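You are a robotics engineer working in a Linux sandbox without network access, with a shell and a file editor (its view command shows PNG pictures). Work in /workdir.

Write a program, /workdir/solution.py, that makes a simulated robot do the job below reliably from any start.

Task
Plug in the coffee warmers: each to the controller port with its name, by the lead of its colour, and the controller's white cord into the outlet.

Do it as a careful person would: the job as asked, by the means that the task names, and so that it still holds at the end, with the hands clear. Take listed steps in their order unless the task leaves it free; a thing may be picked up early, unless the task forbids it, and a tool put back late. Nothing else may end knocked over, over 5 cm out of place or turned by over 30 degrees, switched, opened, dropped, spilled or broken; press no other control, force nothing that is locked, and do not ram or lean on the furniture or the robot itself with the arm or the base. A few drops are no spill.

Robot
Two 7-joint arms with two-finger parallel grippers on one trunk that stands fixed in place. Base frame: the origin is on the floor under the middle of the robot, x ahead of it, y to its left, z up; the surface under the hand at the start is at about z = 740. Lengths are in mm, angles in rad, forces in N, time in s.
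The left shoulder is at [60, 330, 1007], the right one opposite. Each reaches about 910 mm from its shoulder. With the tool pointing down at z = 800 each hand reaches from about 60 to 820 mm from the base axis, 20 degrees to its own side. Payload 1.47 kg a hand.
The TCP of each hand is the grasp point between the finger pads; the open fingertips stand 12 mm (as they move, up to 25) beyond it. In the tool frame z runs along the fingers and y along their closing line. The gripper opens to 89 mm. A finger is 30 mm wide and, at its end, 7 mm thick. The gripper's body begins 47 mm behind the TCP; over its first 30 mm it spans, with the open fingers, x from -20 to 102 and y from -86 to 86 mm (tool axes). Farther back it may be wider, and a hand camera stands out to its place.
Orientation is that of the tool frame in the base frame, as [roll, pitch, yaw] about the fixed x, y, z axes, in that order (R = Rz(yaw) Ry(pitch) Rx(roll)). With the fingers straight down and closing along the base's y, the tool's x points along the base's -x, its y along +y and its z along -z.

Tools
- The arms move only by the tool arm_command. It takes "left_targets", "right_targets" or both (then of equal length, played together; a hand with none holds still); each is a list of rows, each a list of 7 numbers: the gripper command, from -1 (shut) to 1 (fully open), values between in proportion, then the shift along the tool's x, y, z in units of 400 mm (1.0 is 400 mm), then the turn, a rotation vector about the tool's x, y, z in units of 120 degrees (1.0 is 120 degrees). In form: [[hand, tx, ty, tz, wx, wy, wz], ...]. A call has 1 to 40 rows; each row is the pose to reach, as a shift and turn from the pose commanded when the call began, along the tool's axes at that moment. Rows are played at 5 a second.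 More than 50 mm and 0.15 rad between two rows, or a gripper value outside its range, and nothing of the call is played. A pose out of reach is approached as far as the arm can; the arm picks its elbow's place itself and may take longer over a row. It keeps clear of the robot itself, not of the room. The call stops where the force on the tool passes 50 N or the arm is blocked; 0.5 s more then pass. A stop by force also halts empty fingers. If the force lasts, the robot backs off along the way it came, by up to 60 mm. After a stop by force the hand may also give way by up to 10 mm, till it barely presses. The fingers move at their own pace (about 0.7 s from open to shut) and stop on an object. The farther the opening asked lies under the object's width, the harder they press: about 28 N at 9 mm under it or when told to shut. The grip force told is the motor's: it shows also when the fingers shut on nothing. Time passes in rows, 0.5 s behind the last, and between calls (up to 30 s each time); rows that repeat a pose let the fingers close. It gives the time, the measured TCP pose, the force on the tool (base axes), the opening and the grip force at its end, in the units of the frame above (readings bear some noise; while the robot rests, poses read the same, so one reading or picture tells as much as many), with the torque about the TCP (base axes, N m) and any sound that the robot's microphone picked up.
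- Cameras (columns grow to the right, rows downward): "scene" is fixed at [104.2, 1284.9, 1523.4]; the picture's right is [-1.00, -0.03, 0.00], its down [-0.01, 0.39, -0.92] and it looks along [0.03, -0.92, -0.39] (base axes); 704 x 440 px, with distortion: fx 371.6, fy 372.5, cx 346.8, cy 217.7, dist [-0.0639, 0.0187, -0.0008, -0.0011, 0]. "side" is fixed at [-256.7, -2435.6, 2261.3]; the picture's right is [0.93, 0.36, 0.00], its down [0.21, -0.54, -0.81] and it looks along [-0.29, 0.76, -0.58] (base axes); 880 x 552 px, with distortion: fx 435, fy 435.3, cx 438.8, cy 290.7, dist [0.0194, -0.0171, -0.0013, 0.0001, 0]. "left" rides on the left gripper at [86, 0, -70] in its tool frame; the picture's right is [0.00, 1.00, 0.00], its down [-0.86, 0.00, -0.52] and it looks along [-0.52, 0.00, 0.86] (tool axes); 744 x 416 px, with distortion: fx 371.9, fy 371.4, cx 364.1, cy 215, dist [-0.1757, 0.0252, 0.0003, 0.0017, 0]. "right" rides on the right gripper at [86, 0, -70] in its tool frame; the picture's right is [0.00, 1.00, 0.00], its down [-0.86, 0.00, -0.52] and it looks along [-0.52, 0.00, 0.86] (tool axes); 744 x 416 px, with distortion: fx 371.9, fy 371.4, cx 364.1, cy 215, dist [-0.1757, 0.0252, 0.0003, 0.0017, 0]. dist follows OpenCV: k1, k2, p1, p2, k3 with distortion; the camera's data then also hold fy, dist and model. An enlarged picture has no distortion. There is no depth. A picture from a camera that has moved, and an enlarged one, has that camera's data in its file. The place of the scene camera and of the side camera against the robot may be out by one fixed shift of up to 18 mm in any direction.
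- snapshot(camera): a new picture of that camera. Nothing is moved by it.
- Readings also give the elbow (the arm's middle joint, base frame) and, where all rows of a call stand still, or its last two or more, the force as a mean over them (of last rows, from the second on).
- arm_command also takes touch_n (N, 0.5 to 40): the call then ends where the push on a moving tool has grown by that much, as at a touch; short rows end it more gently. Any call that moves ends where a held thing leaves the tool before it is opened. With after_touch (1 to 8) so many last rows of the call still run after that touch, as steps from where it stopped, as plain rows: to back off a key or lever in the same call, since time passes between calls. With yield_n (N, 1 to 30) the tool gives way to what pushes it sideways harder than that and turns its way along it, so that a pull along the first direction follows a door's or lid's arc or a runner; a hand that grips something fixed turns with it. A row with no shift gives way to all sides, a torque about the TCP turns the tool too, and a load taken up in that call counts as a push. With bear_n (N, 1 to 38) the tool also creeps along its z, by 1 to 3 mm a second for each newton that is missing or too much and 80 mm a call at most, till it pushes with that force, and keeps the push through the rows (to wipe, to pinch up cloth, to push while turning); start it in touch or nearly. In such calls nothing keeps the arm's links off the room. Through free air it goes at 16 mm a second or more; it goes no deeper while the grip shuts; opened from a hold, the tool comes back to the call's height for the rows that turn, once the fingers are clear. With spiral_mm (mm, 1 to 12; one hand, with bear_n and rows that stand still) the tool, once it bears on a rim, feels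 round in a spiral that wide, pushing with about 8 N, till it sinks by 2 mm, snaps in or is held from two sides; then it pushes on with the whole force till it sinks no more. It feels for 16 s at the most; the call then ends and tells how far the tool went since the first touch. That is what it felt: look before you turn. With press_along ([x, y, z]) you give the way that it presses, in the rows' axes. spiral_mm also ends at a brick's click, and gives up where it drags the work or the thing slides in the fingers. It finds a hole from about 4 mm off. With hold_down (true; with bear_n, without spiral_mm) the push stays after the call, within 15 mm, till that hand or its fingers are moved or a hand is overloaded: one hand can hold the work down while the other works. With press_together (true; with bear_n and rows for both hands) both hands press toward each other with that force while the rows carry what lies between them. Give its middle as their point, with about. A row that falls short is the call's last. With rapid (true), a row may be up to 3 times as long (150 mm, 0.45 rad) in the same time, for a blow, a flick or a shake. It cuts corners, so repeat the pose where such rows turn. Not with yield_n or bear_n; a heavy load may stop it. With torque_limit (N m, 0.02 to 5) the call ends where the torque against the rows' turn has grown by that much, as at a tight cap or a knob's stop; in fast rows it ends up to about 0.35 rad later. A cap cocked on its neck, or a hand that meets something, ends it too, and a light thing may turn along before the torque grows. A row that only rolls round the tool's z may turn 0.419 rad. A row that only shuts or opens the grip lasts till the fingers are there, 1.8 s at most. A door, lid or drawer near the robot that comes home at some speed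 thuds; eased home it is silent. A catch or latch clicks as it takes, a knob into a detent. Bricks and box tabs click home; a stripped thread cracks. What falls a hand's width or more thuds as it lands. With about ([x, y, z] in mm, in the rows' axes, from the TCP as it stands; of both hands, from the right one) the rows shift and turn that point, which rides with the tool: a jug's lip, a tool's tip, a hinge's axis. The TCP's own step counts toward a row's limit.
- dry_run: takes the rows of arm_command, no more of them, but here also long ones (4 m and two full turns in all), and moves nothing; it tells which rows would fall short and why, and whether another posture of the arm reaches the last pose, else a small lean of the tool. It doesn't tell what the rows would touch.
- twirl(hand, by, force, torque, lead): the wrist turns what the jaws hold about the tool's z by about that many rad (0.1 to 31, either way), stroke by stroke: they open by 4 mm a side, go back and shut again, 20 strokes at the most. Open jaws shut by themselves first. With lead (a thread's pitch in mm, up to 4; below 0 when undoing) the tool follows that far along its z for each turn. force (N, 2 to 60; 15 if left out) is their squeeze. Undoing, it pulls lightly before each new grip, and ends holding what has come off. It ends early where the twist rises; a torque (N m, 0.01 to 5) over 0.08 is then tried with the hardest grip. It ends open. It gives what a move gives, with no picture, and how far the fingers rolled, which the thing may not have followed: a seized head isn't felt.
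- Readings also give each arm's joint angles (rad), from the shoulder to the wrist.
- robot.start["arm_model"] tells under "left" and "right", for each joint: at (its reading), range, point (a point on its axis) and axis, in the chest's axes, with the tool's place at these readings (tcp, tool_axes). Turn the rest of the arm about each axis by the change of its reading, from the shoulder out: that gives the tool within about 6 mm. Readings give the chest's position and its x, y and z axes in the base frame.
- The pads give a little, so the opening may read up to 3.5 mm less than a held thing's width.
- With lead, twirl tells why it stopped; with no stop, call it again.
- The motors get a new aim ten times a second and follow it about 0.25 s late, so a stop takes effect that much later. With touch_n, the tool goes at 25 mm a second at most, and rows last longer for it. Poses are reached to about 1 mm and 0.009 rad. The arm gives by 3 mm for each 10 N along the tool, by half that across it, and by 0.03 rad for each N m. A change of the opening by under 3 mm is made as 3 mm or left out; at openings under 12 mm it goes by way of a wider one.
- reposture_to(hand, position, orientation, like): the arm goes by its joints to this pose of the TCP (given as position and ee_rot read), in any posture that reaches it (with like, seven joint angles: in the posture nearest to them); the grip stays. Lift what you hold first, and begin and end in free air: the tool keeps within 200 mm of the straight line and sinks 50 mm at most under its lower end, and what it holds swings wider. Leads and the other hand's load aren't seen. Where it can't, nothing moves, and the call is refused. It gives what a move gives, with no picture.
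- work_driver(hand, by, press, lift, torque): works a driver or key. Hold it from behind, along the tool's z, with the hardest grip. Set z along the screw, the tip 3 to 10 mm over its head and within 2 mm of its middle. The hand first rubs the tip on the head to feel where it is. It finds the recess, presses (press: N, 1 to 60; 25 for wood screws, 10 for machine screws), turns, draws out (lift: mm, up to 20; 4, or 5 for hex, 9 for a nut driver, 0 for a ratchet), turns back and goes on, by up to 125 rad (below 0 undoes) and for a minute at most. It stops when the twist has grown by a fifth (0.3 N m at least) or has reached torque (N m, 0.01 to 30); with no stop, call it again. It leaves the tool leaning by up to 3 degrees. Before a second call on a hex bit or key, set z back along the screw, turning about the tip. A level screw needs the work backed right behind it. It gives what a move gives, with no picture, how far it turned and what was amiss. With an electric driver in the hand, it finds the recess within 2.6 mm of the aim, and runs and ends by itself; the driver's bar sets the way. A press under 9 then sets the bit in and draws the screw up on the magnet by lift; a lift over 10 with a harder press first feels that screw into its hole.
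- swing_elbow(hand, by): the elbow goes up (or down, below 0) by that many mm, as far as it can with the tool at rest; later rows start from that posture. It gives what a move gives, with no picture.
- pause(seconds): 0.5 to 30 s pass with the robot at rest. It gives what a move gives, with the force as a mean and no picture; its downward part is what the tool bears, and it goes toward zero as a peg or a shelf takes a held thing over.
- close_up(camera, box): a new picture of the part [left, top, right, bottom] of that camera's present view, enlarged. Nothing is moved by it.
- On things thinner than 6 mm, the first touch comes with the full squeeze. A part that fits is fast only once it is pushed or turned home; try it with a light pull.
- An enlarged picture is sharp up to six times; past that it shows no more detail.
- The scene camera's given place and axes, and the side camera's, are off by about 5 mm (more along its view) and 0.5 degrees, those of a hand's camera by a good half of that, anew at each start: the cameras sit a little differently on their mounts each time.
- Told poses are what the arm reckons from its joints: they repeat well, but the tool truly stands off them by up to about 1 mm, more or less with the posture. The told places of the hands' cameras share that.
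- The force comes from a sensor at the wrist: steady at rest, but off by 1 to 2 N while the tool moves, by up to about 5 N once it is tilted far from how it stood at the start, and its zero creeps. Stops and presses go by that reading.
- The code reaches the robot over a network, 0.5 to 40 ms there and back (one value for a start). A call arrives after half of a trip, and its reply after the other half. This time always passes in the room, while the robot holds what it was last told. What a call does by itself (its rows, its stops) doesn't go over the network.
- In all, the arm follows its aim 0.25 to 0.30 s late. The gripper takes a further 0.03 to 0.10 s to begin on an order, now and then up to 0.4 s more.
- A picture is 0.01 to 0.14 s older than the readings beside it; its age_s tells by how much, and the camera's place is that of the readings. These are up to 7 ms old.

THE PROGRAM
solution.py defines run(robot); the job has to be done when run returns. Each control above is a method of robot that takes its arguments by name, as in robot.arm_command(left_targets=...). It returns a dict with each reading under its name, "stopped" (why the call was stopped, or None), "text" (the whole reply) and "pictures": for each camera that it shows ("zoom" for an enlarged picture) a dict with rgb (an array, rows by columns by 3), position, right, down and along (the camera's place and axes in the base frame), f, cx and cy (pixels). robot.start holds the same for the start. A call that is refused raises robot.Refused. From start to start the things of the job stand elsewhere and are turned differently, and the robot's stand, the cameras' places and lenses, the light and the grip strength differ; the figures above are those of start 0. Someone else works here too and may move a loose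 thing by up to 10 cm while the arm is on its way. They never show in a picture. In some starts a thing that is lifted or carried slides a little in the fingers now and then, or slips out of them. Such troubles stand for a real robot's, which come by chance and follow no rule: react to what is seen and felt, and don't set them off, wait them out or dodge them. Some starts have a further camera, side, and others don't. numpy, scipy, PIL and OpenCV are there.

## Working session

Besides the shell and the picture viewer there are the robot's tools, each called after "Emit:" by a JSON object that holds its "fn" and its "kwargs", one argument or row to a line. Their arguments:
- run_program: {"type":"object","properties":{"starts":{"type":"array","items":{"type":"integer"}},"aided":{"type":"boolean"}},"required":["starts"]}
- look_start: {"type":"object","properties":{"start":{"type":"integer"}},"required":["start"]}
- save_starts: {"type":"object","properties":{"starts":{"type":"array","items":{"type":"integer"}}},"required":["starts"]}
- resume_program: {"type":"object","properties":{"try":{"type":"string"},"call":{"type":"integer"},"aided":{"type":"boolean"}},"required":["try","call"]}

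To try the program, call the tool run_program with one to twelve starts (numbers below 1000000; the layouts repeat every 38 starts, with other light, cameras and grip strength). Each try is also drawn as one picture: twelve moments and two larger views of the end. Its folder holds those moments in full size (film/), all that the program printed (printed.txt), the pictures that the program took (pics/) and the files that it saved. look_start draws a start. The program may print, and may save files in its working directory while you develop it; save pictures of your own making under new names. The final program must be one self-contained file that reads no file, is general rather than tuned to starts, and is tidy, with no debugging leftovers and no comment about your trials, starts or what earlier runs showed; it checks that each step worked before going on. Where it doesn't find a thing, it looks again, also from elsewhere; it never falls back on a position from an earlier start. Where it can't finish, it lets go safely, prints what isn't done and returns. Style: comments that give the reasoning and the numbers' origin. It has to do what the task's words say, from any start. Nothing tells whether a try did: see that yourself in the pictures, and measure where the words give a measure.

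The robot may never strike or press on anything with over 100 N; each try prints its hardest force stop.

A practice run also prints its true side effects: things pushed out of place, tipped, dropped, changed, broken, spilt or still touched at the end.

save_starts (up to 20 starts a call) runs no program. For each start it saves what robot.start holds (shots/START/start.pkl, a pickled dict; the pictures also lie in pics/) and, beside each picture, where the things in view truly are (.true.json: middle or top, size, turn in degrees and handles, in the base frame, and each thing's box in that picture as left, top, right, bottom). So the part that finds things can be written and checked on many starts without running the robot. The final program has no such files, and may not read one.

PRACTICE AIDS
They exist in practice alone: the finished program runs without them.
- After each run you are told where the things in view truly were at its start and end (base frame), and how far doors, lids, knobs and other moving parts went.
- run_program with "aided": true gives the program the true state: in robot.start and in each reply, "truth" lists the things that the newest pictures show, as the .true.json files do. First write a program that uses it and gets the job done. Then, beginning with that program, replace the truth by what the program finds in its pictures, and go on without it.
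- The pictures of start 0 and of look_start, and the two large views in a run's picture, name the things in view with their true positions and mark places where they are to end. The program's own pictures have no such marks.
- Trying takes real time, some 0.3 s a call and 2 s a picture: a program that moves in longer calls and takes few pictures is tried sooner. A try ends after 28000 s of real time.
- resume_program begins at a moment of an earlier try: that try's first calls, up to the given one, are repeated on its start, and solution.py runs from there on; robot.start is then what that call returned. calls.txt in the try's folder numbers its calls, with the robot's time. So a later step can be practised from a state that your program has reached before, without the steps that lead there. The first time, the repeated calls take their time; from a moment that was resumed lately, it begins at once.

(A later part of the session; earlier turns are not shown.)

View /workdir/view/b.png

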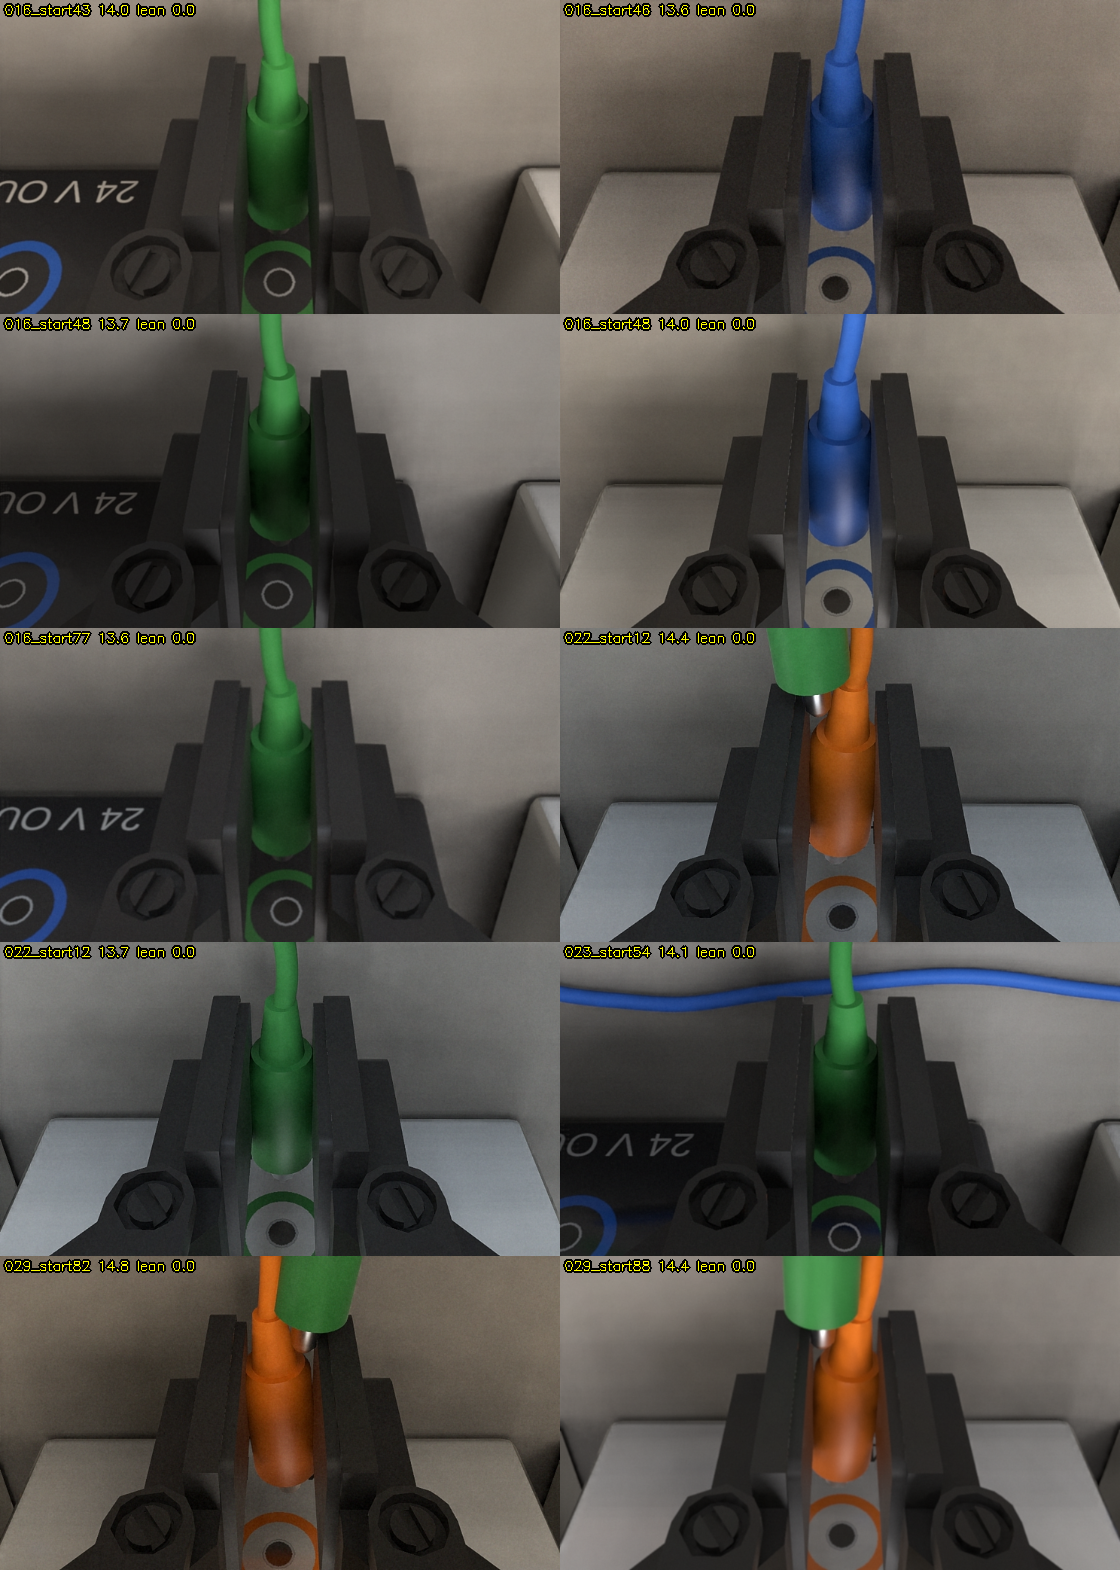

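```bash
cd /workdir && wc -l dev/core.py && sed -n 1,520p dev/core.py
```

```text
1383 dev/core.py
"""Plug in three coffee warmers and their controller.

Each warmer is joined to the controller by the lead of its colour; the mains
plug goes in last.  The right hand serves the controller and the outlet, the
left hand the warmers.  Everything is found with the hand cameras, by fitting
the outlines of simple solids to the pictures.

Lengths are in mm, forces in N and angles in degrees.  Sizes of the things were
measured in enlarged pictures; sizes of the hand come from its description and
from touching a wall with it.
"""
from dataclasses import dataclass
from functools import partial

import cv2
import numpy as np
from scipy.optimize import least_squares
from scipy.spatial.transform import Rotation

X, Y, Z = np.eye(3)
COLOURS = ("orange", "green", "blue")
NAMES = {"orange": "DECAF", "green": "REGULAR", "blue": "HOT WATER"}

TABLE = 740.0         # as told; refined from the height of the ports
PORT_HEIGHT = 40.0    # ports above the table
OUTLET_HEIGHT = 69.0  # the outlet's axis above the table
ROW_HEIGHT = 125.0    # the outlet box, tallest of the row of devices
TIPS = 25.3           # nearly shut fingertips beyond the TCP
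FINGER = 8.4          # thickness of a fingertip with its pad
OPEN = 89.0
CORD = 5.0            # thickness of the cords
GRIP_BACK = 22.0      # TCP behind a plug's front: the hand, 20 mm ahead of the TCP, then clears a device


class Setback(Exception):
    """A step did not work; the hand lets go and the work is planned anew."""


# ---------------------------------------------------------------- geometry

def axes(yaw, pitch=0.0, roll=0.0):
    """A frame whose x heads toward `yaw` and rises by `pitch`."""
    return Rotation.from_euler("ZYX", [yaw, -pitch, roll], degrees=True).as_matrix()


def tool_axes(angles):
    """The tool frame: at zero the fingers point down and the camera looks ahead."""
    return axes(*angles) @ np.diag([-1.0, 1.0, -1.0])


def heading(vector):
    return np.degrees(np.arctan2(vector[1], vector[0]))


def wrap(angle, around=0.0):
    return (angle - around + 180) % 360 - 180 + around


def grid(*ranges):
    return np.stack(np.meshgrid(*ranges, indexing="ij"), -1).reshape(-1, len(ranges))


def turned(*profile):
    """Points of a solid turned about x, from its (x, radius) pairs."""
    a = np.linspace(0, 2 * np.pi, 48, endpoint=False)
    return np.concatenate([np.c_[np.full(48, x), r * np.cos(a), r * np.sin(a)] for x, r in profile])


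def box(low, high, rounding):
    """Points of a box with rounded edges."""
    u, v = grid(*[np.linspace(0, np.pi / 2, 5)] * 2).T
    corner = rounding * np.c_[np.cos(u) * np.cos(v), np.sin(u) * np.cos(v), np.sin(v)]
    low, high = np.array(low, float), np.array(high, float)
    signs = grid(*[[-1, 1]] * 3)[:, None]
    return ((low + high) / 2 + signs * ((high - low) / 2 - rounding + corner)).reshape(-1, 3)


@dataclass
class Kind:
    """A kind of plug; its origin is the middle of its body's front, x along the pins."""
    parts: list     # body and strain relief
    cord: object    # a stub of the cord, which hides the relief's end
    seated: list    # what a hand camera sees of it from behind, the farthest part first
    held: object    # the same between fingers that stand so far apart
    width: float    # as the fingers read it
    length: float   # of the body
    neck: float     # the relief's width
    pins: float
    tail: float     # so much of its cord may be handled; the rest lies too near the other end
    opening: float  # of the fingers as they come down round it
    lean: float     # the hand's greatest lean at which the pads still reach round it


def barrel_kind():
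    shoulder, end = (-28.8, 6.0), (-40.8, 3.0)
    body, relief = turned((0, 7), (-27.5, 7), shoulder), turned((-28.8, 4.5), end)
    behind = [turned(shoulder), relief, turned(end)]
    return Kind([body, relief], turned((-40.8, 2.5), (-51, 3.5)), [body] + behind,
                lambda gap: [turned((0, gap / 2), shoulder)] + behind,  # the pads hide the body's flanks
                width=13.0, length=28.8, neck=9.0, pins=9.5, tail=400.0, opening=19.0, lean=15.0)


def mains_kind():
    end = (-46, 4.7)
    body, relief = box([-30.2, -13.8, -14], [0, 13.8, 14], 3.8), turned((-30.2, 6.2), end) + 1.5 * Z
    seated = [body, relief, turned(end) + 1.5 * Z]
    blades = [box([0, y - 0.75, 1], [17, y + 0.75, 7.2], 0.5) for y in (-6.35, 6.35)]
    return Kind([body, relief], turned((-46, 3.5), (-56, 4.5)) + 1.5 * Z, seated, lambda gap: blades + seated,
                width=28.0, length=30.2, neck=12.4, pins=20.0, tail=200.0, opening=38.0, lean=0.0)


BARREL, MAINS = barrel_kind(), mains_kind()


@dataclass
class Plug:
    colour: str
    front: np.ndarray
    yaw: float
    pitch: float = 0.0

    @property
    def kind(self):
        return MAINS if self.colour == "white" else BARREL

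    def point(self, along):
        return self.front + along * axes(self.yaw, self.pitch)[:, 0]

    @property
    def grip(self):
        return self.point(-GRIP_BACK)


@dataclass(eq=False)
class Socket:
    colour: str
    device: str
    place: np.ndarray
    hand: "Hand"
    standoff: float = None  # how far its plug stands out, once it has one
    tries: int = 0
    seen: object = np.inf   # where its plug lay at the last try
    stuck: int = 0          # tries in a row that have left it lying there

    @property
    def filled(self):
        return self.standoff is not None

    @property
    def kind(self):
        return MAINS if self.colour == "white" else BARREL

    def __str__(self):
        return "the outlet" if self.colour == "white" else f"the {self.device}'s {NAMES[self.colour]} port"


@dataclass
class Row:
    """The devices stand in a row; their fronts are taken as one wall."""
    origin: np.ndarray  # a point at its foot, on the table
    yaw: float          # the way into the sockets

    @property
    def inward(self):
        return axes(self.yaw)[:, 0]

    def gap(self, points):
        return (self.origin - points) @ self.inward


# ---------------------------------------------------------------- pictures

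class View:
    """A picture with its camera."""

    def __init__(self, picture, shift, gains):
        # The gains take out the colour cast; the common ceiling keeps them from tinting what is overexposed.
        self.rgb = np.minimum(picture["rgb"] * np.float32(gains), np.float32(255 * min(gains)))
        self.eye = np.array(picture["position"], float) + shift
        u, _, v = np.linalg.svd([picture["right"], picture["down"], picture["along"]])
        self.axes = u @ v
        self.focal = np.array([picture["f"], picture.get("fy", picture["f"])])
        self.centre = np.array([picture["cx"], picture["cy"]])
        self.dist = np.array(picture.get("dist", np.zeros(5)), float)

    def project(self, points):
        p = (points - self.eye) @ self.axes.T
        x, y = (p[..., i] / np.maximum(p[..., 2], 1.0) for i in (0, 1))
        k1, k2, p1, p2, k3 = self.dist
        r2 = np.minimum(x * x + y * y, 3.0)  # the lens model holds only so far out
        radial = 1 + r2 * (k1 + r2 * (k2 + r2 * k3))
        bent = np.stack([x * radial + 2 * p1 * x * y + p2 * (r2 + 2 * x * x),
                         y * radial + 2 * p2 * x * y + p1 * (r2 + 2 * y * y)], -1)
        return bent * self.focal + self.centre

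    def hit(self, pixels, origin, normal):
        """Where the rays of these pixels meet a plane."""
        bent = ((pixels - self.centre) / self.focal).reshape(-1, 1, 2)
        flat = cv2.undistortPointsIter(bent, np.eye(3), self.dist, None, None, (3, 30, 1e-7))
        rays = np.c_[flat[:, 0], np.ones(len(flat))] @ self.axes
        return self.eye + rays * ((origin - self.eye) @ normal / (rays @ normal))[:, None]

    def scale(self, point):
        """Pixels to the mm at this point."""
        return self.focal[0] / max((point - self.eye) @ self.axes[2], 20.0)

    def tint(self, colour):
        """How strongly each pixel shows the colour; greys give zero, except for white."""
        weights = {"orange": (1, 0, -1), "green": (-0.5, 1, -0.5),
                   "blue": (-0.5, -0.5, 1), "white": (1 / 3, 1 / 3, 1 / 3)}[colour]
        return np.maximum(self.rgb @ np.float32(weights), 0)


def sample(image, pixels):
    """The image at these pixels; NaN outside."""
    pixels = pixels.astype(np.float32)
    return cv2.remap(image, pixels[..., 0], pixels[..., 1], cv2.INTER_LINEAR,
                     borderMode=cv2.BORDER_CONSTANT, borderValue=(np.nan,) * 3)


def colour_masks(rgb):
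    """The pixels of each lead colour, in a picture with a pixel to the mm.

    A patch ends where it has faded to half its strength nearby, so that blur
    does not widen it; gaps left by highlights are closed.  The green's hues leave
    out olive things.  Too bright a picture turns orange to yellow and blue to cyan.
    """
    hue, saturation, value = cv2.split(cv2.cvtColor(rgb, cv2.COLOR_RGB2HSV))
    chroma = saturation * value
    masks = {}
    for colour, (low, high) in zip(COLOURS, ((10, 66), (103, 170), (176, 250))):
        strength = chroma * ((hue > low) & (hue < high) & (saturation > 0.25))
        mask = (strength > 25) & (strength > 0.45 * cv2.dilate(strength, np.ones((9, 9), np.uint8)))
        masks[colour] = cv2.morphologyEx(np.uint8(mask), cv2.MORPH_CLOSE, np.ones((3, 3), np.uint8)) > 0
    return masks


def outline(view, parts, covers):
    """Points on the outline of convex parts, 0.6 mm apart, where no other solid overlaps it.

    Each is given as two of the parts' points, its share between them and the outward normal.
    """
    hulls = []
    for solid in parts + covers:
        pixels = view.project(solid)
        order = cv2.convexHull(pixels.astype(np.float32), returnPoints=False)[:, 0]
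        side = np.roll(pixels[order], -1, 0) - pixels[order]
        length = np.maximum(np.linalg.norm(side, axis=1), 1e-9)
        hulls.append((order, pixels[order], side, length, side[:, ::-1] * [1, -1] / length[:, None]))
    step = 0.6 * view.scale(parts[0].mean(0))
    found, first = [], 0
    for k, (order, corner, side, length, normal) in enumerate(hulls[:len(parts)]):
        ends = np.cumsum(length)
        along = np.arange(step / 2, ends[-1], step)
        i = np.searchsorted(ends, along)
        share = 1 - (ends[i] - along) / length[i]
        pixels = corner[i] + side[i] * share[:, None]
        free = np.ones(len(pixels), bool)
        for _, corners, _, _, normals in hulls[:k] + hulls[k + 1:]:
            free &= (pixels @ normals.T - (corners * normals).sum(1)).max(1) > step
        i = i[free]
        found.append((first + order[i], first + np.roll(order, -1)[i], share[free], normal[i]))
        first += len(parts[k])
    return [np.concatenate(column) for column in zip(*found)]


def find_edges(signal, pixels, normals, reach):
    """Offset and contrast of the signal's steepest fall along each normal, within `reach` pixels."""
    blur = max(0.8, reach / 8)
    offsets = np.arange(-np.ceil(reach + 1), np.ceil(reach + 1) + 0.1, 0.5)
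    profile = sample(cv2.GaussianBlur(signal, (0, 0), blur),
                     pixels[:, None] + offsets[:, None] * normals[:, None])
    fall = np.nan_to_num(profile[:, :-2] - profile[:, 2:])
    best = np.clip(fall.argmax(1), 1, fall.shape[1] - 2)
    before, peak, after = (fall[np.arange(len(best)), best + d] for d in (-1, 0, 1))
    between = (after - before) / np.maximum(2 * (2 * peak - before - after), 1e-6)
    return offsets[best + 1] + 0.5 * np.clip(between, -1, 1), np.maximum(peak, 0) * blur * 2.5


def fit_outline(view, signal, model, guess, spread, reaches=(4, 2, 1, 0.6)):
    """Move a model till its outline lies on the edges of a signal that is high inside it.

    `model` gives (parts, covers) for the parameters, which are expected within
    `spread` of `guess`.  Edges are sought within each of the `reaches` (mm) in
    turn.  Returns the parameters and the share of the outline that was met.
    """
    guess, spread = np.array(guess, float), np.array(spread, float)
    x = guess
    for reach in reaches:
        parts, covers = model(x)
        a, b, share, normals = outline(view, parts, covers)
        if len(a) < 10:
            return x, 0.0
        scale = view.scale(parts[0].mean(0))

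        def pixels(x):
            corners = view.project(np.concatenate(model(x)[0]))
            return corners[a] + (corners[b] - corners[a]) * share[:, None]

        start = pixels(x)
        edge, contrast = find_edges(signal, start, normals, reach * scale)
        weight = np.minimum(contrast / max(np.median(contrast), 10.0), 1.0)

        def miss(x):
            return (((pixels(x) - start) * normals).sum(1) - edge) / scale

        def residuals(x):
            # Cauchy loss against stray edges; 0.3 as neighbouring points err alike.
            e = miss(x) / max(reach / 5, 0.1)
            return np.r_[0.3 * weight * np.sign(e) * np.sqrt(np.log1p(e * e)), (x - guess) / spread]

        x = least_squares(residuals, x, x_scale=spread, max_nfev=15).x
    return x, np.mean((np.abs(miss(x)) < max(0.4, 0.7 / scale)) & (contrast > 8))


def placed(solids, origin, frame):
    return [solid @ frame.T + origin for solid in solids]


def fit_lying(view, plug):
    """Refine the pose of a plug on the table; returns it and the share of its outline that was met."""
    def pose(x):
        return Plug(plug.colour, plug.front + x[:3], plug.yaw + x[3], plug.pitch + x[4])

    def model(x):
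        p = pose(x)
        *parts, cord = placed(p.kind.parts + [p.kind.cord], p.front, axes(p.yaw, p.pitch))
        return parts, [cord]

    x, met = fit_outline(view, view.tint(plug.colour), model, np.zeros(5), [5, 5, 1.5, 10, 3])
    return pose(x), met


def fit_from_behind(view, layers, cord, front, frame, spread):
    """How far a plug stands from a guessed pose, and how strong the edges along its outline then are.

    The offset is (x, y, z of its front, pitch) in `frame`, expected within
    `spread`.  Between the fingers the plug is in deep shadow, so edges are
    taken in the logarithm of the colours, whichever way they run.  Many fit
    nearly as well as the right ones, so a crowd of poses is bred toward the best.
    """
    solids = placed(layers + [cord], front, frame)
    points, normals = [], []
    for k, layer in enumerate(layers):
        a, b, share, normal = outline(view, solids[k:k + 1], solids[k + 1:])
        points.append(layer[a] + (layer[b] - layer[a]) * share[:, None])
        normals.append(normal)
    points, normals = np.concatenate(points), np.concatenate(normals)
    # Edge strength across eight directions, stacked into one picture.
    shades = np.log(cv2.GaussianBlur(view.rgb, (0, 0), 1.2) + 8)
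    across, down = (cv2.Sobel(shades, -1, *order) * 0.15 for order in ((1, 0), (0, 1)))
    strength = np.concatenate([np.linalg.norm(across * np.cos(a) + down * np.sin(a), axis=2) ** 0.5
                               for a in np.arange(8) * np.pi / 8]).astype(np.float32)
    direction = np.rint(np.arctan2(normals[:, 1], normals[:, 0]) * 8 / np.pi) % 8

    def score(poses):
        turn = np.radians(poses[:, 3, None, None])
        moved = poses[:, None, :3] + points * np.where(Y, 1, np.cos(turn)) - np.cross(Y, points) * np.sin(turn)
        pixels = view.project(moved @ frame.T + front)
        pixels[..., 1] = pixels[..., 1].clip(0, len(shades) - 1) + direction * len(shades)
        return np.nan_to_num(sample(strength, pixels)).mean(1)

    random = np.random.default_rng(0)
    crowd = np.r_[np.zeros((1, 4)), random.normal(size=(6000, 4)) * spread]
    for generation in range(8):
        best = crowd[np.argsort(0.004 * ((crowd / spread) ** 2).sum(1) - score(crowd))[:60]]
        a, b, c = best[random.integers(60, size=(3, 1500))]
        jitter = random.normal(size=a.shape) * [0.4, 0.2, 0.4, 1] * 0.7 ** generation
        crowd = np.r_[best, a + (b - c) * random.random((1500, 1)) / 2 + jitter]
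    return best[0], score(best[:1])[0]


def find_rings(view):
    """Likely places of the coloured rings round the ports, as (score, colour, place).

    Every place at the ports' height is tried: a circle 21 mm across has to be
    coloured nearly all round, and those just inside and outside it far less so.
    A ring scores about 0.6, anything else about 0.
    """
    places = np.append(view.eye[:2], TABLE + PORT_HEIGHT) + grid(np.arange(100, 400, 2), np.arange(-200, 200, 2), [0])
    pixels = view.project(places[:, None] + turned((0, 10.6), (0, 6), (0, 15))[::3])
    found = []
    for colour in COLOURS:
        on, off = np.split(np.nan_to_num(sample(view.tint(colour), pixels)), [16], axis=1)
        scores = (np.percentile(on, 15, axis=1) - np.percentile(off, 80, axis=1)) / (on.mean(1) + 20)
        found += [(scores[i], colour, places[i]) for i in np.flatnonzero(scores > 0.3)]
    return found


def fit_ring(view, colour, guess):
    """A ring's exact middle, or None.  Its size gives the distance.

    Blur swells the ring outward and inward alike, which cancels when the fits
    to its two edges are weighted by their radii.
    """
    tint = view.tint(colour)
    big, small = 12.15, 9.1
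    outer, met = fit_outline(view, tint, lambda x: ([turned((0, big)) + x], []), guess, [10] * 3,
                             (8, 4, 2, 1, 0.6))
    inner, met_in = fit_outline(view, -tint, lambda x: ([turned((0, small)) + x], []), outer, [10] * 3, (1, 0.6))
    return (big * outer + small * inner) / (big + small) if min(met, met_in) > 0.7 else None


# Two slots 12.7 mm apart and the earth hole 12 mm under them, about the axis of a seated plug.
OUTLET_HOLES = [box([-0.01, y - 1.2, 1.4], [0.01, y + 1.2, 8.6], 0.01) for y in (-6.35, 6.35)]
OUTLET_HOLES.append(turned((0, 2.7)) - 7 * Z)


def find_outlet(view, row):
    """The outlet's rough place, or None: its holes are sought in the row's front, drawn flat."""
    step, half = 0.5, 30  # mm a pixel; half the pattern's width in pixels
    pattern = np.full((2 * half + 1,) * 2, 255, np.uint8)
    for hole in OUTLET_HOLES:
        cv2.fillConvexPoly(pattern, cv2.convexHull(np.int32(np.round(hole[:, :0:-1] / step + half))), 0)
    along, up = np.arange(-300, 300, step), np.arange(-30, 30, step)
    middle = view.eye + row.gap(view.eye) * row.inward
    middle[2] = row.origin[2] + OUTLET_HEIGHT
    points = middle + along[:, None, None] * axes(row.yaw)[:, 1] + up[:, None] * Z
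    flat = np.nan_to_num(sample(view.tint("white"), view.project(points)))
    match = cv2.matchTemplate(flat, cv2.GaussianBlur(np.float32(pattern), (0, 0), 1.2), cv2.TM_CCOEFF_NORMED)
    _, score, _, (j, i) = cv2.minMaxLoc(match)
    return points[i + half, j + half] if score > 0.7 else None


def fit_outlet(view, row, guess):
    """The outlet's exact place, or None.  Its plate is about flush with the row."""
    place, met = fit_outline(view, -view.tint("white"), lambda x: (placed(OUTLET_HOLES, x, axes(row.yaw)), []),
                             guess + (row.gap(guess) - 1) * row.inward, [0.3, 5, 5], (3, 2, 1, 0.6))
    return place if met > 0.7 else None


class Plan:
    """The table in front of the devices as seen from above, a pixel to the mm."""

    def __init__(self, view, row, middle, size, height):
        self.size = size
        self.low = np.append(middle[:2] - np.array(size) / 2, row.origin[2] + height)
        points = (self.low + grid(np.arange(size[0]), np.arange(size[1]), [0])).reshape(*size, 3)
        rgb = sample(view.rgb, view.project(points))
        seen = np.isfinite(rgb[..., 0])
        # Whatever stands above the table by the devices is drawn beyond their foot.
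        ahead = row.gap(points) > 0
        rgb = np.nan_to_num(rgb)
        self.masks = {colour: mask & ahead for colour, mask in colour_masks(rgb).items()}
        grey = rgb.mean(2)
        usual = np.median(grey[seen & ahead]) if (seen & ahead).any() else 128
        coarse = np.where(seen & ahead, grey, usual)[::5, ::5].clip(0, 255).astype(np.uint8)
        table = cv2.resize(cv2.medianBlur(coarse, 21), grey.shape[::-1]).astype(np.float32)
        # White plastic is a fifth brighter than the table or more, as far as the camera has room for that.
        lead = np.clip(0.55 * (view.rgb.max() - table), 10, 0.17 * table)
        self.masks["white"] = (rgb.min(2) > table + lead) & ahead
        gaudy = np.ptp(rgb, axis=2) > np.maximum(0.3 * rgb.max(2), 30)
        gaudy &= ~cv2.dilate(np.uint8(sum(self.masks.values())), np.ones((7, 7), np.uint8)).astype(bool)
        # Shadows keep half the light.  Right beside a plug they are darker, but only a few mm wide.
        dark = cv2.morphologyEx(np.uint8(grey < 0.45 * table), cv2.MORPH_OPEN, np.ones((7, 7), np.uint8)) > 0
        self.masks["clutter"] = (gaudy | dark) & (row.gap(points) > 8)

    def index(self, points):
        """The pixels of points of the base frame; the border stands for what lies beyond."""
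        return tuple(np.clip(np.rint(points[..., k] - self.low[k]).astype(int), 0, self.size[k] - 1) for k in (0, 1))

    def at(self, mask, points):
        return mask[self.index(points)]

    def add_pin(self, plug):
        """Count a barrel plug's bare pin as part of its lead; the picture only shows it as a white glint."""
        pin = self.index(plug.front + grid(np.arange(0, 11, 0.5), np.arange(-3, 3, 0.5), [0]) @ axes(plug.yaw).T)
        self.masks["white"][pin], self.masks[plug.colour][pin] = False, True

    def others(self, colour):
        """Everything that is neither table nor of this colour."""
        return np.any([mask for c, mask in self.masks.items() if c != colour], 0)

    def plugs(self, colour):
        """The plugs of this colour, best first: a thick body, a cord behind it and nothing ahead."""
        kind = MAINS if colour == "white" else BARREL
        own = self.masks[colour]
        r, h = kind.width / 2, kind.length / 2
        depth = cv2.distanceTransform(np.pad(np.uint8(own), 1), cv2.DIST_L2, 5)[1:-1, 1:-1]
        cores = np.argwhere(depth[::2, ::2] > 0.55 * r) * 2
        if not len(cores):
            return []
        cores = self.low + np.c_[cores, np.zeros(len(cores))]
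        # Another cord lying over the plug counts for half.
        filled = own + 0.5 * np.any([m for c, m in self.masks.items() if c not in (colour, "clutter")], 0)
        zones = [(filled, 1.0, grid(np.linspace(2 - h, h - 2, 7), [-0.72 * r, 0.72 * r], [0])),
                 (filled, 0.4, grid(np.linspace(-h - 28, -h - 6, 6), [0], [0])),
                 (own, -0.5, grid([h + r + 2, h + r + 7], [-0.6 * r, 0, 0.6 * r], [0])),
                 (own, -0.4, grid(np.linspace(-h, h, 5), [-1.2 * r - 3, 1.2 * r + 3], [0])),
                 (own, -0.3, grid([-h - r - 3, -h - r - 8], [-0.4 * r - 4.5, 0.4 * r + 4.5], [0]))]
        yaws = np.arange(-180, 180, 4)
        scores = np.array([sum(weight * self.at(mask, cores[:, None] + zone @ axes(yaw).T).mean(1)
                               for mask, weight, zone in zones) for yaw in yaws])
        found = []
        while scores.max() > 0.9:
            # Of the poses that fit equally well, the middle one.
            k, i = np.unravel_index(scores.argmax(), scores.shape)
            near = np.linalg.norm(cores - cores[i], axis=1) < kind.length + 10
            ks, js = np.nonzero((scores > scores.max() - 0.03) & near & (abs(wrap(yaws - yaws[k])) < 30)[:, None])
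            yaw = wrap(yaws[ks], yaws[k]).mean()
            found.append(Plug(colour, cores[js].mean(0) + h * axes(yaw)[:, 0], yaw))
            scores[:, near] = 0
        return found

    def ends(self, colour, toward):
        """Guesses at a hidden plug: where each piece of its lead ends toward +y or -y, the farthest first."""
        count, labels = cv2.connectedComponents(np.uint8(self.masks[colour]))
        ends = []
        for label in range(1, count):
            points = self.low + np.pad(np.argwhere(labels == label), ((0, 0), (0, 1)))
            tip = points[np.argmax(toward * points[:, 1])]
            near = points[np.linalg.norm(points - tip, axis=1) < 40]
            ends.append(Plug(colour, tip, heading(tip - near.mean(0))))
        return sorted((end for end in ends if self.has_cord(end)), key=lambda end: -toward * end.front[1])

    def has_cord(self, plug):
        """Whether some 100 mm of cord can be followed from it."""
        return len(self.holds(plug)) > 12

    def holds(self, plug, length=np.inf):
```

```bash
cd /workdir && sed -n 520,950p dev/core.py
```

```text
    def holds(self, plug, length=np.inf):
        """Places along a lead as (point, heading, width): the plug, then every 5 mm of so much cord."""
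        own = cv2.GaussianBlur(np.float32(self.masks[plug.colour]), (0, 0), 2)
        trail = own + 0.3 * self.others(plug.colour)  # it may pass under another
        point, yaw = plug.point(-plug.kind.length - 8), plug.yaw
        points = [point]
        while 5 * len(points) < min(length, plug.kind.tail):
            turns = np.arange(-36, 37, 4)
            ways = np.array([-axes(yaw + turn)[:, 0] for turn in turns])
            score = self.at(trail, point + ways[:, None] * np.arange(3, 13)[:, None]).mean(1) - abs(turns) / 400
            if score.max() < 0.2:
                break
            yaw, point = yaw + turns[score.argmax()], point + 5 * ways[score.argmax()]
            points.append(point)
        cord = [(np.mean(points[i - 3:i + 4], 0), heading(points[i - 3] - points[i + 3]), CORD)
                for i in range(4, len(points) - 3)]
        return [(plug.point(-plug.kind.length / 2), plug.yaw, plug.kind.width)] + cord

    def in_the_way(self, colour, middle, yaw, width, opening):
        """What the fingers would meet, coming down round a thing of this colour and width."""
        out = opening / 2 + FINGER + 1
        zone = grid(np.arange(-16, 16.1), np.arange(-out, out + 0.1), [0])
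        points = middle + zone @ axes(yaw).T
        beside = abs(zone[:, 1]) > width * 0.65 + 4
        # Less than 15 square mm is noise, or a graze.
        return {c for c, mask in self.masks.items() if self.at(mask, points[beside | (c != colour)]).sum() > 15}


# ---------------------------------------------------------------- the hands

def finger_model():
    """The open fingertips in the tool frame, and covers that hide where the fingers go on."""
    parts = [box([-15, 46.6, -8], [15, 53, 12], 0.7), box([-14, 44.4, -8], [14.3, 47.6, 10.9], 0.7)]
    covers = [box([-16, 43, -40], [17, 58, -2], 0.5)]
    return [[solid * [1, side, 1] for solid in solids for side in (-1, 1)] for solids in (parts, covers)]


def hand_corners(opening):
    """The hand's outermost points in the tool frame: fingertips, fingers, knuckles, camera."""
    w = opening / 2
    return np.concatenate([grid([-15, 15], [-w - FINGER, w + FINGER], [TIPS]),
                           grid([-15, 15], [-w - 14, w + 14], [0]),
                           grid([-20, 20], [-w - 52, w + 52], [TIPS - 63]),
                           grid([102], [-45, 45], [-47])])


class Hand:
    def __init__(self, robot, name):
        self.robot, self.name = robot, name
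        self.side = 1 if name == "left" else -1
        self.shoulder = np.array(robot.start["chest position"]) + robot.start["arm_model"][name]["point"][0]
        self.opening = OPEN
        self.angles = np.zeros(3)  # yaw, tilt, roll; yaw counts on past half a turn, as the wrist does
        self.camera_shift, self.gains = np.zeros(3), np.ones(3)
        self.sounds = ""
        self.read(robot.start)

    def read(self, reply):
        self.position = np.array(reply[f"{self.name}_position"], float)
        self.axes = Rotation.from_euler("xyz", reply[f"{self.name}_ee_rot"]).as_matrix()
        yaw, pitch, roll = Rotation.from_matrix(self.axes @ tool_axes((0, 0, 0))).as_euler("ZYX", degrees=True)
        self.angles = np.array([wrap(yaw, self.angles[0]), -pitch, roll])
        self.force = np.array(reply[f"{self.name}_ft_force"], float)
        self.width = reply[f"{self.name}_grip_width"]
        self.sounds += " ".join(line for line in reply["text"].splitlines() if line.startswith("heard"))

    # Reach

    def reaches(self, position, angles):
        """By the arm model the wrist lies 247 mm behind the TCP and 76 mm off the tool's axis,
        and at most 649 mm from the shoulder; 635 keeps the elbow a little bent."""
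        along = tool_axes(angles)[:, 2]
        arm = position - 247 * along - self.shoulder
        return np.hypot(np.linalg.norm(np.cross(arm, along)) - 76, arm @ along) < 635

    def wrist_yaw(self, position, yaw, margin=0.0):
        """This yaw as the wrist can take it, or None.

        The last joint ends where the camera looks straight away from the
        shoulder; the elbow adds about 30 degrees.  More than 200 degrees the
        other way would wind a cord round the fingers on the way back.
        """
        middle = heading(position - self.shoulder) + 85 * self.side
        yaw = wrap(yaw, middle)
        return yaw if abs(yaw - middle) <= 115 - margin else None

    # Moving

    def play(self, steps, **options):
        """Play (shift, turn) rows in the tool's axes; returns why they were stopped, if so."""
        grip = 2 * self.opening / OPEN - 1
        rows = [[grip, *map(float, shift / 400), *map(float, turn / 120)] for shift, turn in steps]
        reply = self.robot.arm_command(**{f"{self.name}_targets": rows}, **options)
        self.read(reply)
        return reply["stopped"]

    def move(self, position, angles=None, step=35.0):
        """Go there in a straight line through free air."""
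        angles = self.angles if angles is None else np.array(angles, float)
        # Rows count from the pose last commanded, so a hand that was pressing on something needs a second go.
        for _ in range(2):
            start, first = self.position, self.angles
            count = 1 + int(max(np.linalg.norm(position - start) / step, abs(angles - first).sum() / 7))
            # Twenty rows a call keep each call's turn under half a circle.
            for shares in np.array_split(np.arange(1, count + 1) / count, 1 + (count - 1) // 20):
                steps = [((start + share * (position - start) - self.position) @ self.axes,
                          Rotation.from_matrix(self.axes.T @ tool_axes(first + share * (angles - first)))
                          .as_rotvec(degrees=True)) for share in shares]
                stopped = self.play(steps + steps[-1:])
                if stopped:
                    raise Setback(stopped)
            if np.linalg.norm(self.position - position) < 6 and abs(self.angles - angles).max() < 3:
                return
            if np.linalg.norm(self.force) > 8:
                break
        raise Setback(f"the {self.name} hand fell short of {np.round(position)}")

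    def settle(self, position, angles):
        """Move, and correct the millimetre by which the arm may miss."""
        for _ in range(3):
            self.move(position, angles, step=20)
            if np.linalg.norm(self.position - position) < 0.6:
                break

    def shift(self, vector, step=10.0, turn=np.zeros(3), **options):
        """Shift (and turn by a rotation vector) from the pose last commanded, not from the one reached."""
        count = min(1 + int(np.linalg.norm(vector) / step), 39)
        steps = [(vector @ self.axes * i / count, turn @ self.axes * i / count) for i in range(1, count + 1)]
        return self.play(steps + steps[-1:], **options)

    def grip(self, opening):
        """Open or shut the fingers; five rows are the second that they need."""
        self.opening = opening
        return self.play([(np.zeros(3), np.zeros(3))] * 5)

    def within_reach(self, position, angles):
        """That place, drawn back from the devices as far as the arm's length demands."""
        return next((position - back * X for back in range(0, 150, 5) if self.reaches(position - back * X, angles)),
                    position)

    def posture(self, position, yaw):
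        """Rough joint angles for a pose, with the elbow out to its own side.

        That keeps the arm off the upright upper arm, where joints 1 and 3 spin,
        and leaves the last joint room to turn the hand from the socket outward.
        """
        inward = -self.side * np.radians(heading(position - self.shoulder))
        return [inward - 1.3, 0.8, 1.4, 2.1, -0.85, 1.0, inward + self.side * np.radians(yaw) - 2.6]

    def travel(self, position, angles, opening=OPEN):
        """Go there with empty fingers, by the joints, which may let the hand sink by 50 mm on the way."""
        level = TABLE + ROW_HEIGHT + TIPS + 50
        if self.position[2] < level - 5:
            self.move(self.within_reach(np.append(self.position[:2], level), self.angles))
        above = self.within_reach(np.append(position[:2], max(level, position[2])), angles)
        try:
            reply = self.robot.reposture_to(
                hand=self.name, position=above.tolist(),
                orientation=Rotation.from_matrix(tool_axes(angles)).as_euler("xyz").tolist(),
                like=[float(angle) for angle in self.posture(above, angles[0])])
            self.angles = np.array(angles, float)
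            self.read(reply)
        except self.robot.Refused:
            self.move(above, angles)
        self.opening = opening
        self.move(position, angles)

    # Looking

    def look(self):
        picture = self.robot.snapshot(camera=self.name)["pictures"][self.name]
        return View(picture, self.axes @ self.camera_shift, self.gains)

    def look_closely(self, point, size):
        """An enlarged picture of about `size` mm round a point."""
        picture = self.robot.start["pictures"][self.name]
        x, y, z = (point - self.position) @ self.axes - self.camera_shift - [86, 0, -70]
        depth = -0.52 * x + 0.86 * z  # the camera's place and axes on the hand are as told
        middle = np.array([y, -0.86 * x - 0.52 * z]) / depth * picture["f"] + [picture["cx"], picture["cy"]]
        half = size / 2 / depth * picture["f"]
        middle = np.clip(middle, half, np.array(picture["rgb"].shape[1::-1]) - half)
        reply = self.robot.close_up(camera=self.name, box=[int(v) for v in (*middle - half, *middle + half)])
        return View(reply["pictures"]["zoom"], self.axes @ self.camera_shift, self.gains)

    def calibrate(self):
        """Find the camera's colour cast from the grey table, and its true place on the hand
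        (some mm off the told one) from the outline of the open fingers."""
        self.camera_shift, self.gains = np.zeros(3), np.ones(3)
        view = self.look()
        bright = view.rgb.max(2)
        grey = view.rgb[(np.ptp(view.rgb, axis=2) < 0.25 * bright) & (bright > 80) & (bright < 240)]
        cast = np.median(grey, 0)
        self.gains = cast.mean() / cast
        fingers = finger_model()
        self.camera_shift, met = fit_outline(
            view, -bright, lambda x: [placed(solids, self.position - self.axes @ x, self.axes) for solids in fingers],
            np.zeros(3), [5] * 3, (8, 5, 2, 1, 1))
        return met > 0.85


# ---------------------------------------------------------------- the job

PLUG_ROOM = 56.0  # so far from the devices a plug that lies along them can be picked up, the hand leaning
CORD_ROOM = 75.0  # the same for a cord, the hand upright
NEAREST = 350.0   # nothing is laid down nearer to the robot, for the table ends at about x = 250
PLAIN = 0.22      # least strength of the edges along a plug that is really there
HOME = 3.5        # a plug that is home never seems to stand out farther
MOST_TRIES = 16   # steps spent on one socket before it is given up


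class Job:
    def __init__(self, robot):
        self.robot = robot
        self.left, self.right = Hand(robot, "left"), Hand(robot, "right")
        self.sockets = []
        self.row = None

    @property
    def table(self):
        return self.row.origin[2] if self.row else TABLE

    def park(self, hand):
        """High up and out to its own side, clear of the things and of the other hand."""
        place = np.array([400.0, 330.0 * hand.side, 1080.0])
        if np.linalg.norm(hand.position - place) > 20:
            hand.travel(place, (15 * hand.side, 0, 0))

    def make_way(self, hand):
        self.park(self.left if hand is self.right else self.right)

    # Finding the sockets

    def survey(self):
        for hand in (self.left, self.right):
            # From these places the fingers stand out against the table.
            for x, y in ((330, 230), (280, 180), (380, 280)):
                hand.travel(np.array([x, y * hand.side, 950.0]), (0, 0, 0))
                if hand.calibrate():
                    break
            else:
                raise Setback(f"the {hand.name} camera does not show its fingers")
        self.find_ports()

    def glance(self, hand, x, y):
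        """A picture of the devices' fronts, from above their tops."""
        self.make_way(hand)
        hand.travel(np.array([x, y, 905.0]), (0, 28, 0))
        return hand.look()

    def study(self, hand, place, size=50):
        """An enlarged picture of a socket, from just before and above it."""
        self.make_way(hand)
        position = place - 65 * X + 55 * Z
        tilt = next((t for t in range(0, 30, 5) if hand.reaches(position + 80 * Z, (0, t, 0))), 30)
        if np.linalg.norm(hand.position - position) < 200 and abs(hand.position[2] - position[2]) < 20:
            hand.opening = OPEN
            hand.move(position, (0, tilt, 0))
        else:
            hand.travel(position, (0, tilt, 0))
        return hand.look_closely(place, size)

    def find_ports(self):
        sightings = []
        stops = [(530, -180), (530, 0), (530, 170), (530, 380),
                 (570, -280), (570, -90), (570, 80), (570, 280), (570, 460),
                 (470, -230), (470, -50), (470, 130), (470, 400)]
        for x, y in stops:
            sightings += find_rings(self.glance(self.left if y > 50 else self.right, x, y))
            rings = []
            for _, colour, place in sorted(sightings, key=lambda sighting: -sighting[0]):
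                if all(np.linalg.norm(p - place) > 30 for _, p in rings):
                    rings.append((colour, place))
            pairs = [[p for c, p in rings if c == colour] for colour in COLOURS]
            if all(len(pair) == 2 for pair in pairs):
                break
        else:
            raise Setback("the six ports were not found")
        # The controller has the three rings of different colours that lie closest together.
        choice = min(grid(*[[0, 1]] * 3), key=lambda c: np.ptp([pair[i][1] for pair, i in zip(pairs, c)]))
        sockets = []
        for colour, pair, i in zip(COLOURS, pairs, choice):
            sockets += [Socket(colour, "controller", pair[i], self.right),
                        Socket(colour, "warmer", pair[1 - i], self.left)]
        for socket in sorted(sockets, key=lambda s: -s.place[1]):
            for offset in (0 * Y, 15 * Y, -15 * Y):
                place = fit_ring(self.study(socket.hand, socket.place + offset), socket.colour, socket.place)
                if place is not None:
                    socket.place = place
                    break
            else:
                raise Setback(f"{socket} was not made out")
        places = np.array([socket.place for socket in sockets])
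        slope = np.polyfit(places[:, 1], places[:, 0], 1)[0]
        self.row = Row(places.mean(0) - PORT_HEIGHT * Z, heading([1, -slope]))
        self.sockets = sockets

    def find_outlet(self):
        """The outlet stands in the row, beyond its last port."""
        last = min((socket.place for socket in self.sockets), key=lambda place: place[1])
        for back, aside in ((150, 120), (120, 170), (180, 60), (150, 260), (110, 100)):
            guess = find_outlet(self.glance(self.right, last[0] - back, last[1] - aside), self.row)
            place = None if guess is None else fit_outlet(self.study(self.right, guess), self.row, guess)
            if place is not None:
                self.sockets.append(Socket("white", "outlet", place, self.right))
                return
        raise Setback("the outlet was not found")

    # Finding a plug

    def overview(self, hand, y, nearer=0.0, height=3.0):
        """A plan of the table round y, from 440 mm above it."""
        self.make_way(hand)
        y = np.clip(y, -400, 50) if hand is self.right else np.clip(y, -50, 400)
        hand.travel(np.array([455.0 - nearer, y, self.table + 360]), (0, -8, 0))
        return Plan(hand.look(), self.row, np.array([510.0, y]), (520, 900), height)

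    def partner(self, socket):
        return next((s for s in self.sockets if s.colour == socket.colour and s is not socket), None)

    def side_of(self, socket):
        """Whether it lies toward +y or -y from the other socket of its lead; 0 for the outlet."""
        return np.sign(socket.place[1] - (self.partner(socket) or socket).place[1])

    def plug_for(self, socket, plan):
        """The loose plug that belongs in this socket: of a lead's two, the one on its side."""
        partner = self.partner(socket)
        plugs = [p for p in plan.plugs(socket.colour) if self.row.gap(p.front) > 4]  # the others are seated
        if partner is None:
            # Other white things stand about; the plug is the one with a cord, which leads to the controller.
            controller = min((s.place for s in self.sockets if s.device == "controller"), key=lambda p: p[1])
            return next((p for p in plugs if plan.has_cord(p) and np.linalg.norm(p.front - controller) < 380), None)
        toward = self.side_of(socket)
        if not partner.filled and len(plugs) < 2:
            plugs = [p for p in plugs if toward * (p.front[1] - (socket.place[1] + partner.place[1]) / 2) > -100]
        return max(plugs[:2], key=lambda p: toward * p.front[1], default=None)

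    def confirm(self, hand, *guesses):
        """A plug's exact pose from an enlarged picture, or None if the thing is not shaped like it."""
        kind = guesses[0].kind
        for guess in guesses:
            guess.front[2] = self.table + kind.width / 2
        view = hand.look_closely(guesses[0].point(-kind.length / 2), 80)
        # A guess may be out along the plug; of a slim one, the relief's end may have been taken for the front.
        errors = [(0, 0), (-9, 0), (9, 0)] + [(-41, 180)] * (kind is BARREL)
        plug, met = max((fit_lying(view, Plug(guess.colour, guess.point(along), wrap(guess.yaw + turn)))
                         for guess in guesses for along, turn in errors), key=lambda fit: fit[1])
        return plug if met > 0.5 else None

    def search(self, sockets):
        """The socket to serve next, the loose plugs by socket and the plan; None if five looks show no plug."""
        hand = sockets[0].hand
        other = self.left if hand is self.right else self.right
        y = np.mean([s.place[1] for s in sockets]) if hand is self.right else 400
        height = 14.0 if sockets[0].colour == "white" else 5.0
        for looker, aside, nearer in ((hand, 0, 0), (hand, 0, 110), (hand, -170 * hand.side, -30),
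                                      (hand, -85 * hand.side, 40), (other, 0, 40)):
            plan = self.overview(looker, y + aside, nearer, height)
            plugs = {socket: plug for socket in sockets if (plug := self.plug_for(socket, plan))}
            for plug in plugs.values():
                plan.add_pin(plug)
            for socket in sorted(plugs, key=lambda s: self.rank(s, plugs, plan)):
                if plug := self.confirm(looker, plugs[socket]):
                    return socket, {**plugs, socket: plug}, plan
        return None

    # Picking up

    def stance(self, hand, points, yaw, opening, most_lean):
        """Tool angles for gripping across `yaw` at each of these points of the table, or None.

        By the devices the knuckles need room, so the hand leans away from them
        as little as will do.  It keeps 3 mm clear.
        """
        yaw = hand.wrist_yaw(points[0], yaw)
        if yaw is None:
            return None
        away = -np.sign(np.sin(np.radians(yaw - self.row.yaw)))
        for lean in np.arange(0, most_lean + 0.1, 2.5):
            angles = np.array([yaw, 0, away * lean])
            corners = hand_corners(opening) @ tool_axes(angles).T
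            positions = [self.grip_position(point, angles, opening) for point in points]
            if all(self.row.gap(p + corners).min() > 3 and hand.reaches(p + 50 * Z, angles) for p in positions):
                return angles
        return None

    def ways_in(self, hand, plug, plan, turn=0):
        """The ways to get the fingers round a plug, the shortest first, as (landing, angles, opening).

        Where other leads lie against it, they land ahead of it or behind it and
        comb along it from there.  Beyond its pins they may land shut, which takes
        less room, and to one side.  `turn` is the hand's yaw against the plug's.
        """
        kind = plug.kind
        if "clutter" in plan.in_the_way(plug.colour, plug.grip, plug.yaw, kind.width, kind.opening):
            return
        beyond = GRIP_BACK + kind.pins + 18  # half a finger's width, and 3 mm to spare
        ways = [(along * X, kind.opening) for along in sorted(np.arange(-25, beyond, 5), key=abs)]
        ways += [(beyond * X + aside * Y, 0) for aside in sorted(range(-12, 13, 4), key=abs)]
        for offset, opening in ways:
            landing = plug.grip + axes(plug.yaw) @ offset
            if not plan.in_the_way(plug.colour, landing, plug.yaw, kind.width, opening + 1):
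                angles = self.stance(hand, [plug.grip, landing], plug.yaw + turn, kind.opening, kind.lean)
                if angles is not None:
                    yield landing, angles, opening

    def grip_position(self, middle, angles, opening):
        """The TCP with `middle` halfway between the fingers and their tips down on the table."""
        frame = tool_axes(angles)
        lowest = (hand_corners(opening) @ frame.T)[:, 2].min()
        return middle + frame[:, 2] * (self.table - lowest - middle[2]) / frame[2, 2]

    def hover(self, hand, middle, angles, opening):
        """Look from 50 mm above a grip, where the fingers hide nothing of it."""
        self.make_way(hand)
        hand.travel(self.grip_position(middle, angles, opening) + 50 * Z, angles, opening)
        return Plan(hand.look(), self.row, middle, (200, 200), middle[2] - self.table)

    def touch_down(self, hand, position, angles):
        """Lower the fingertips till they touch; returns how far above `position` that was."""
        hand.settle(position + 50 * Z, angles)
        # Nothing that lies on the table is as high as 18 mm, but a cord may hang there.
        if hand.shift(-32 * Z, step=4, touch_n=6):
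            raise Setback("the fingers met something above the table")
        hand.settle(position + 18 * Z, angles)
        hand.shift(-21 * Z, step=1.0, touch_n=3)
        return hand.position[2] - position[2]

    def comb(self, hand, plug, landing, angles):
        """Slide the fingers from their landing to a plug's grip, 0.7 mm above the table, pushing its neighbours off."""
        way = axes(plug.yaw)[:, 0]
        opening = plug.kind.opening + 3  # 4 mm to each side: room to pass its front, but none for a cord
```

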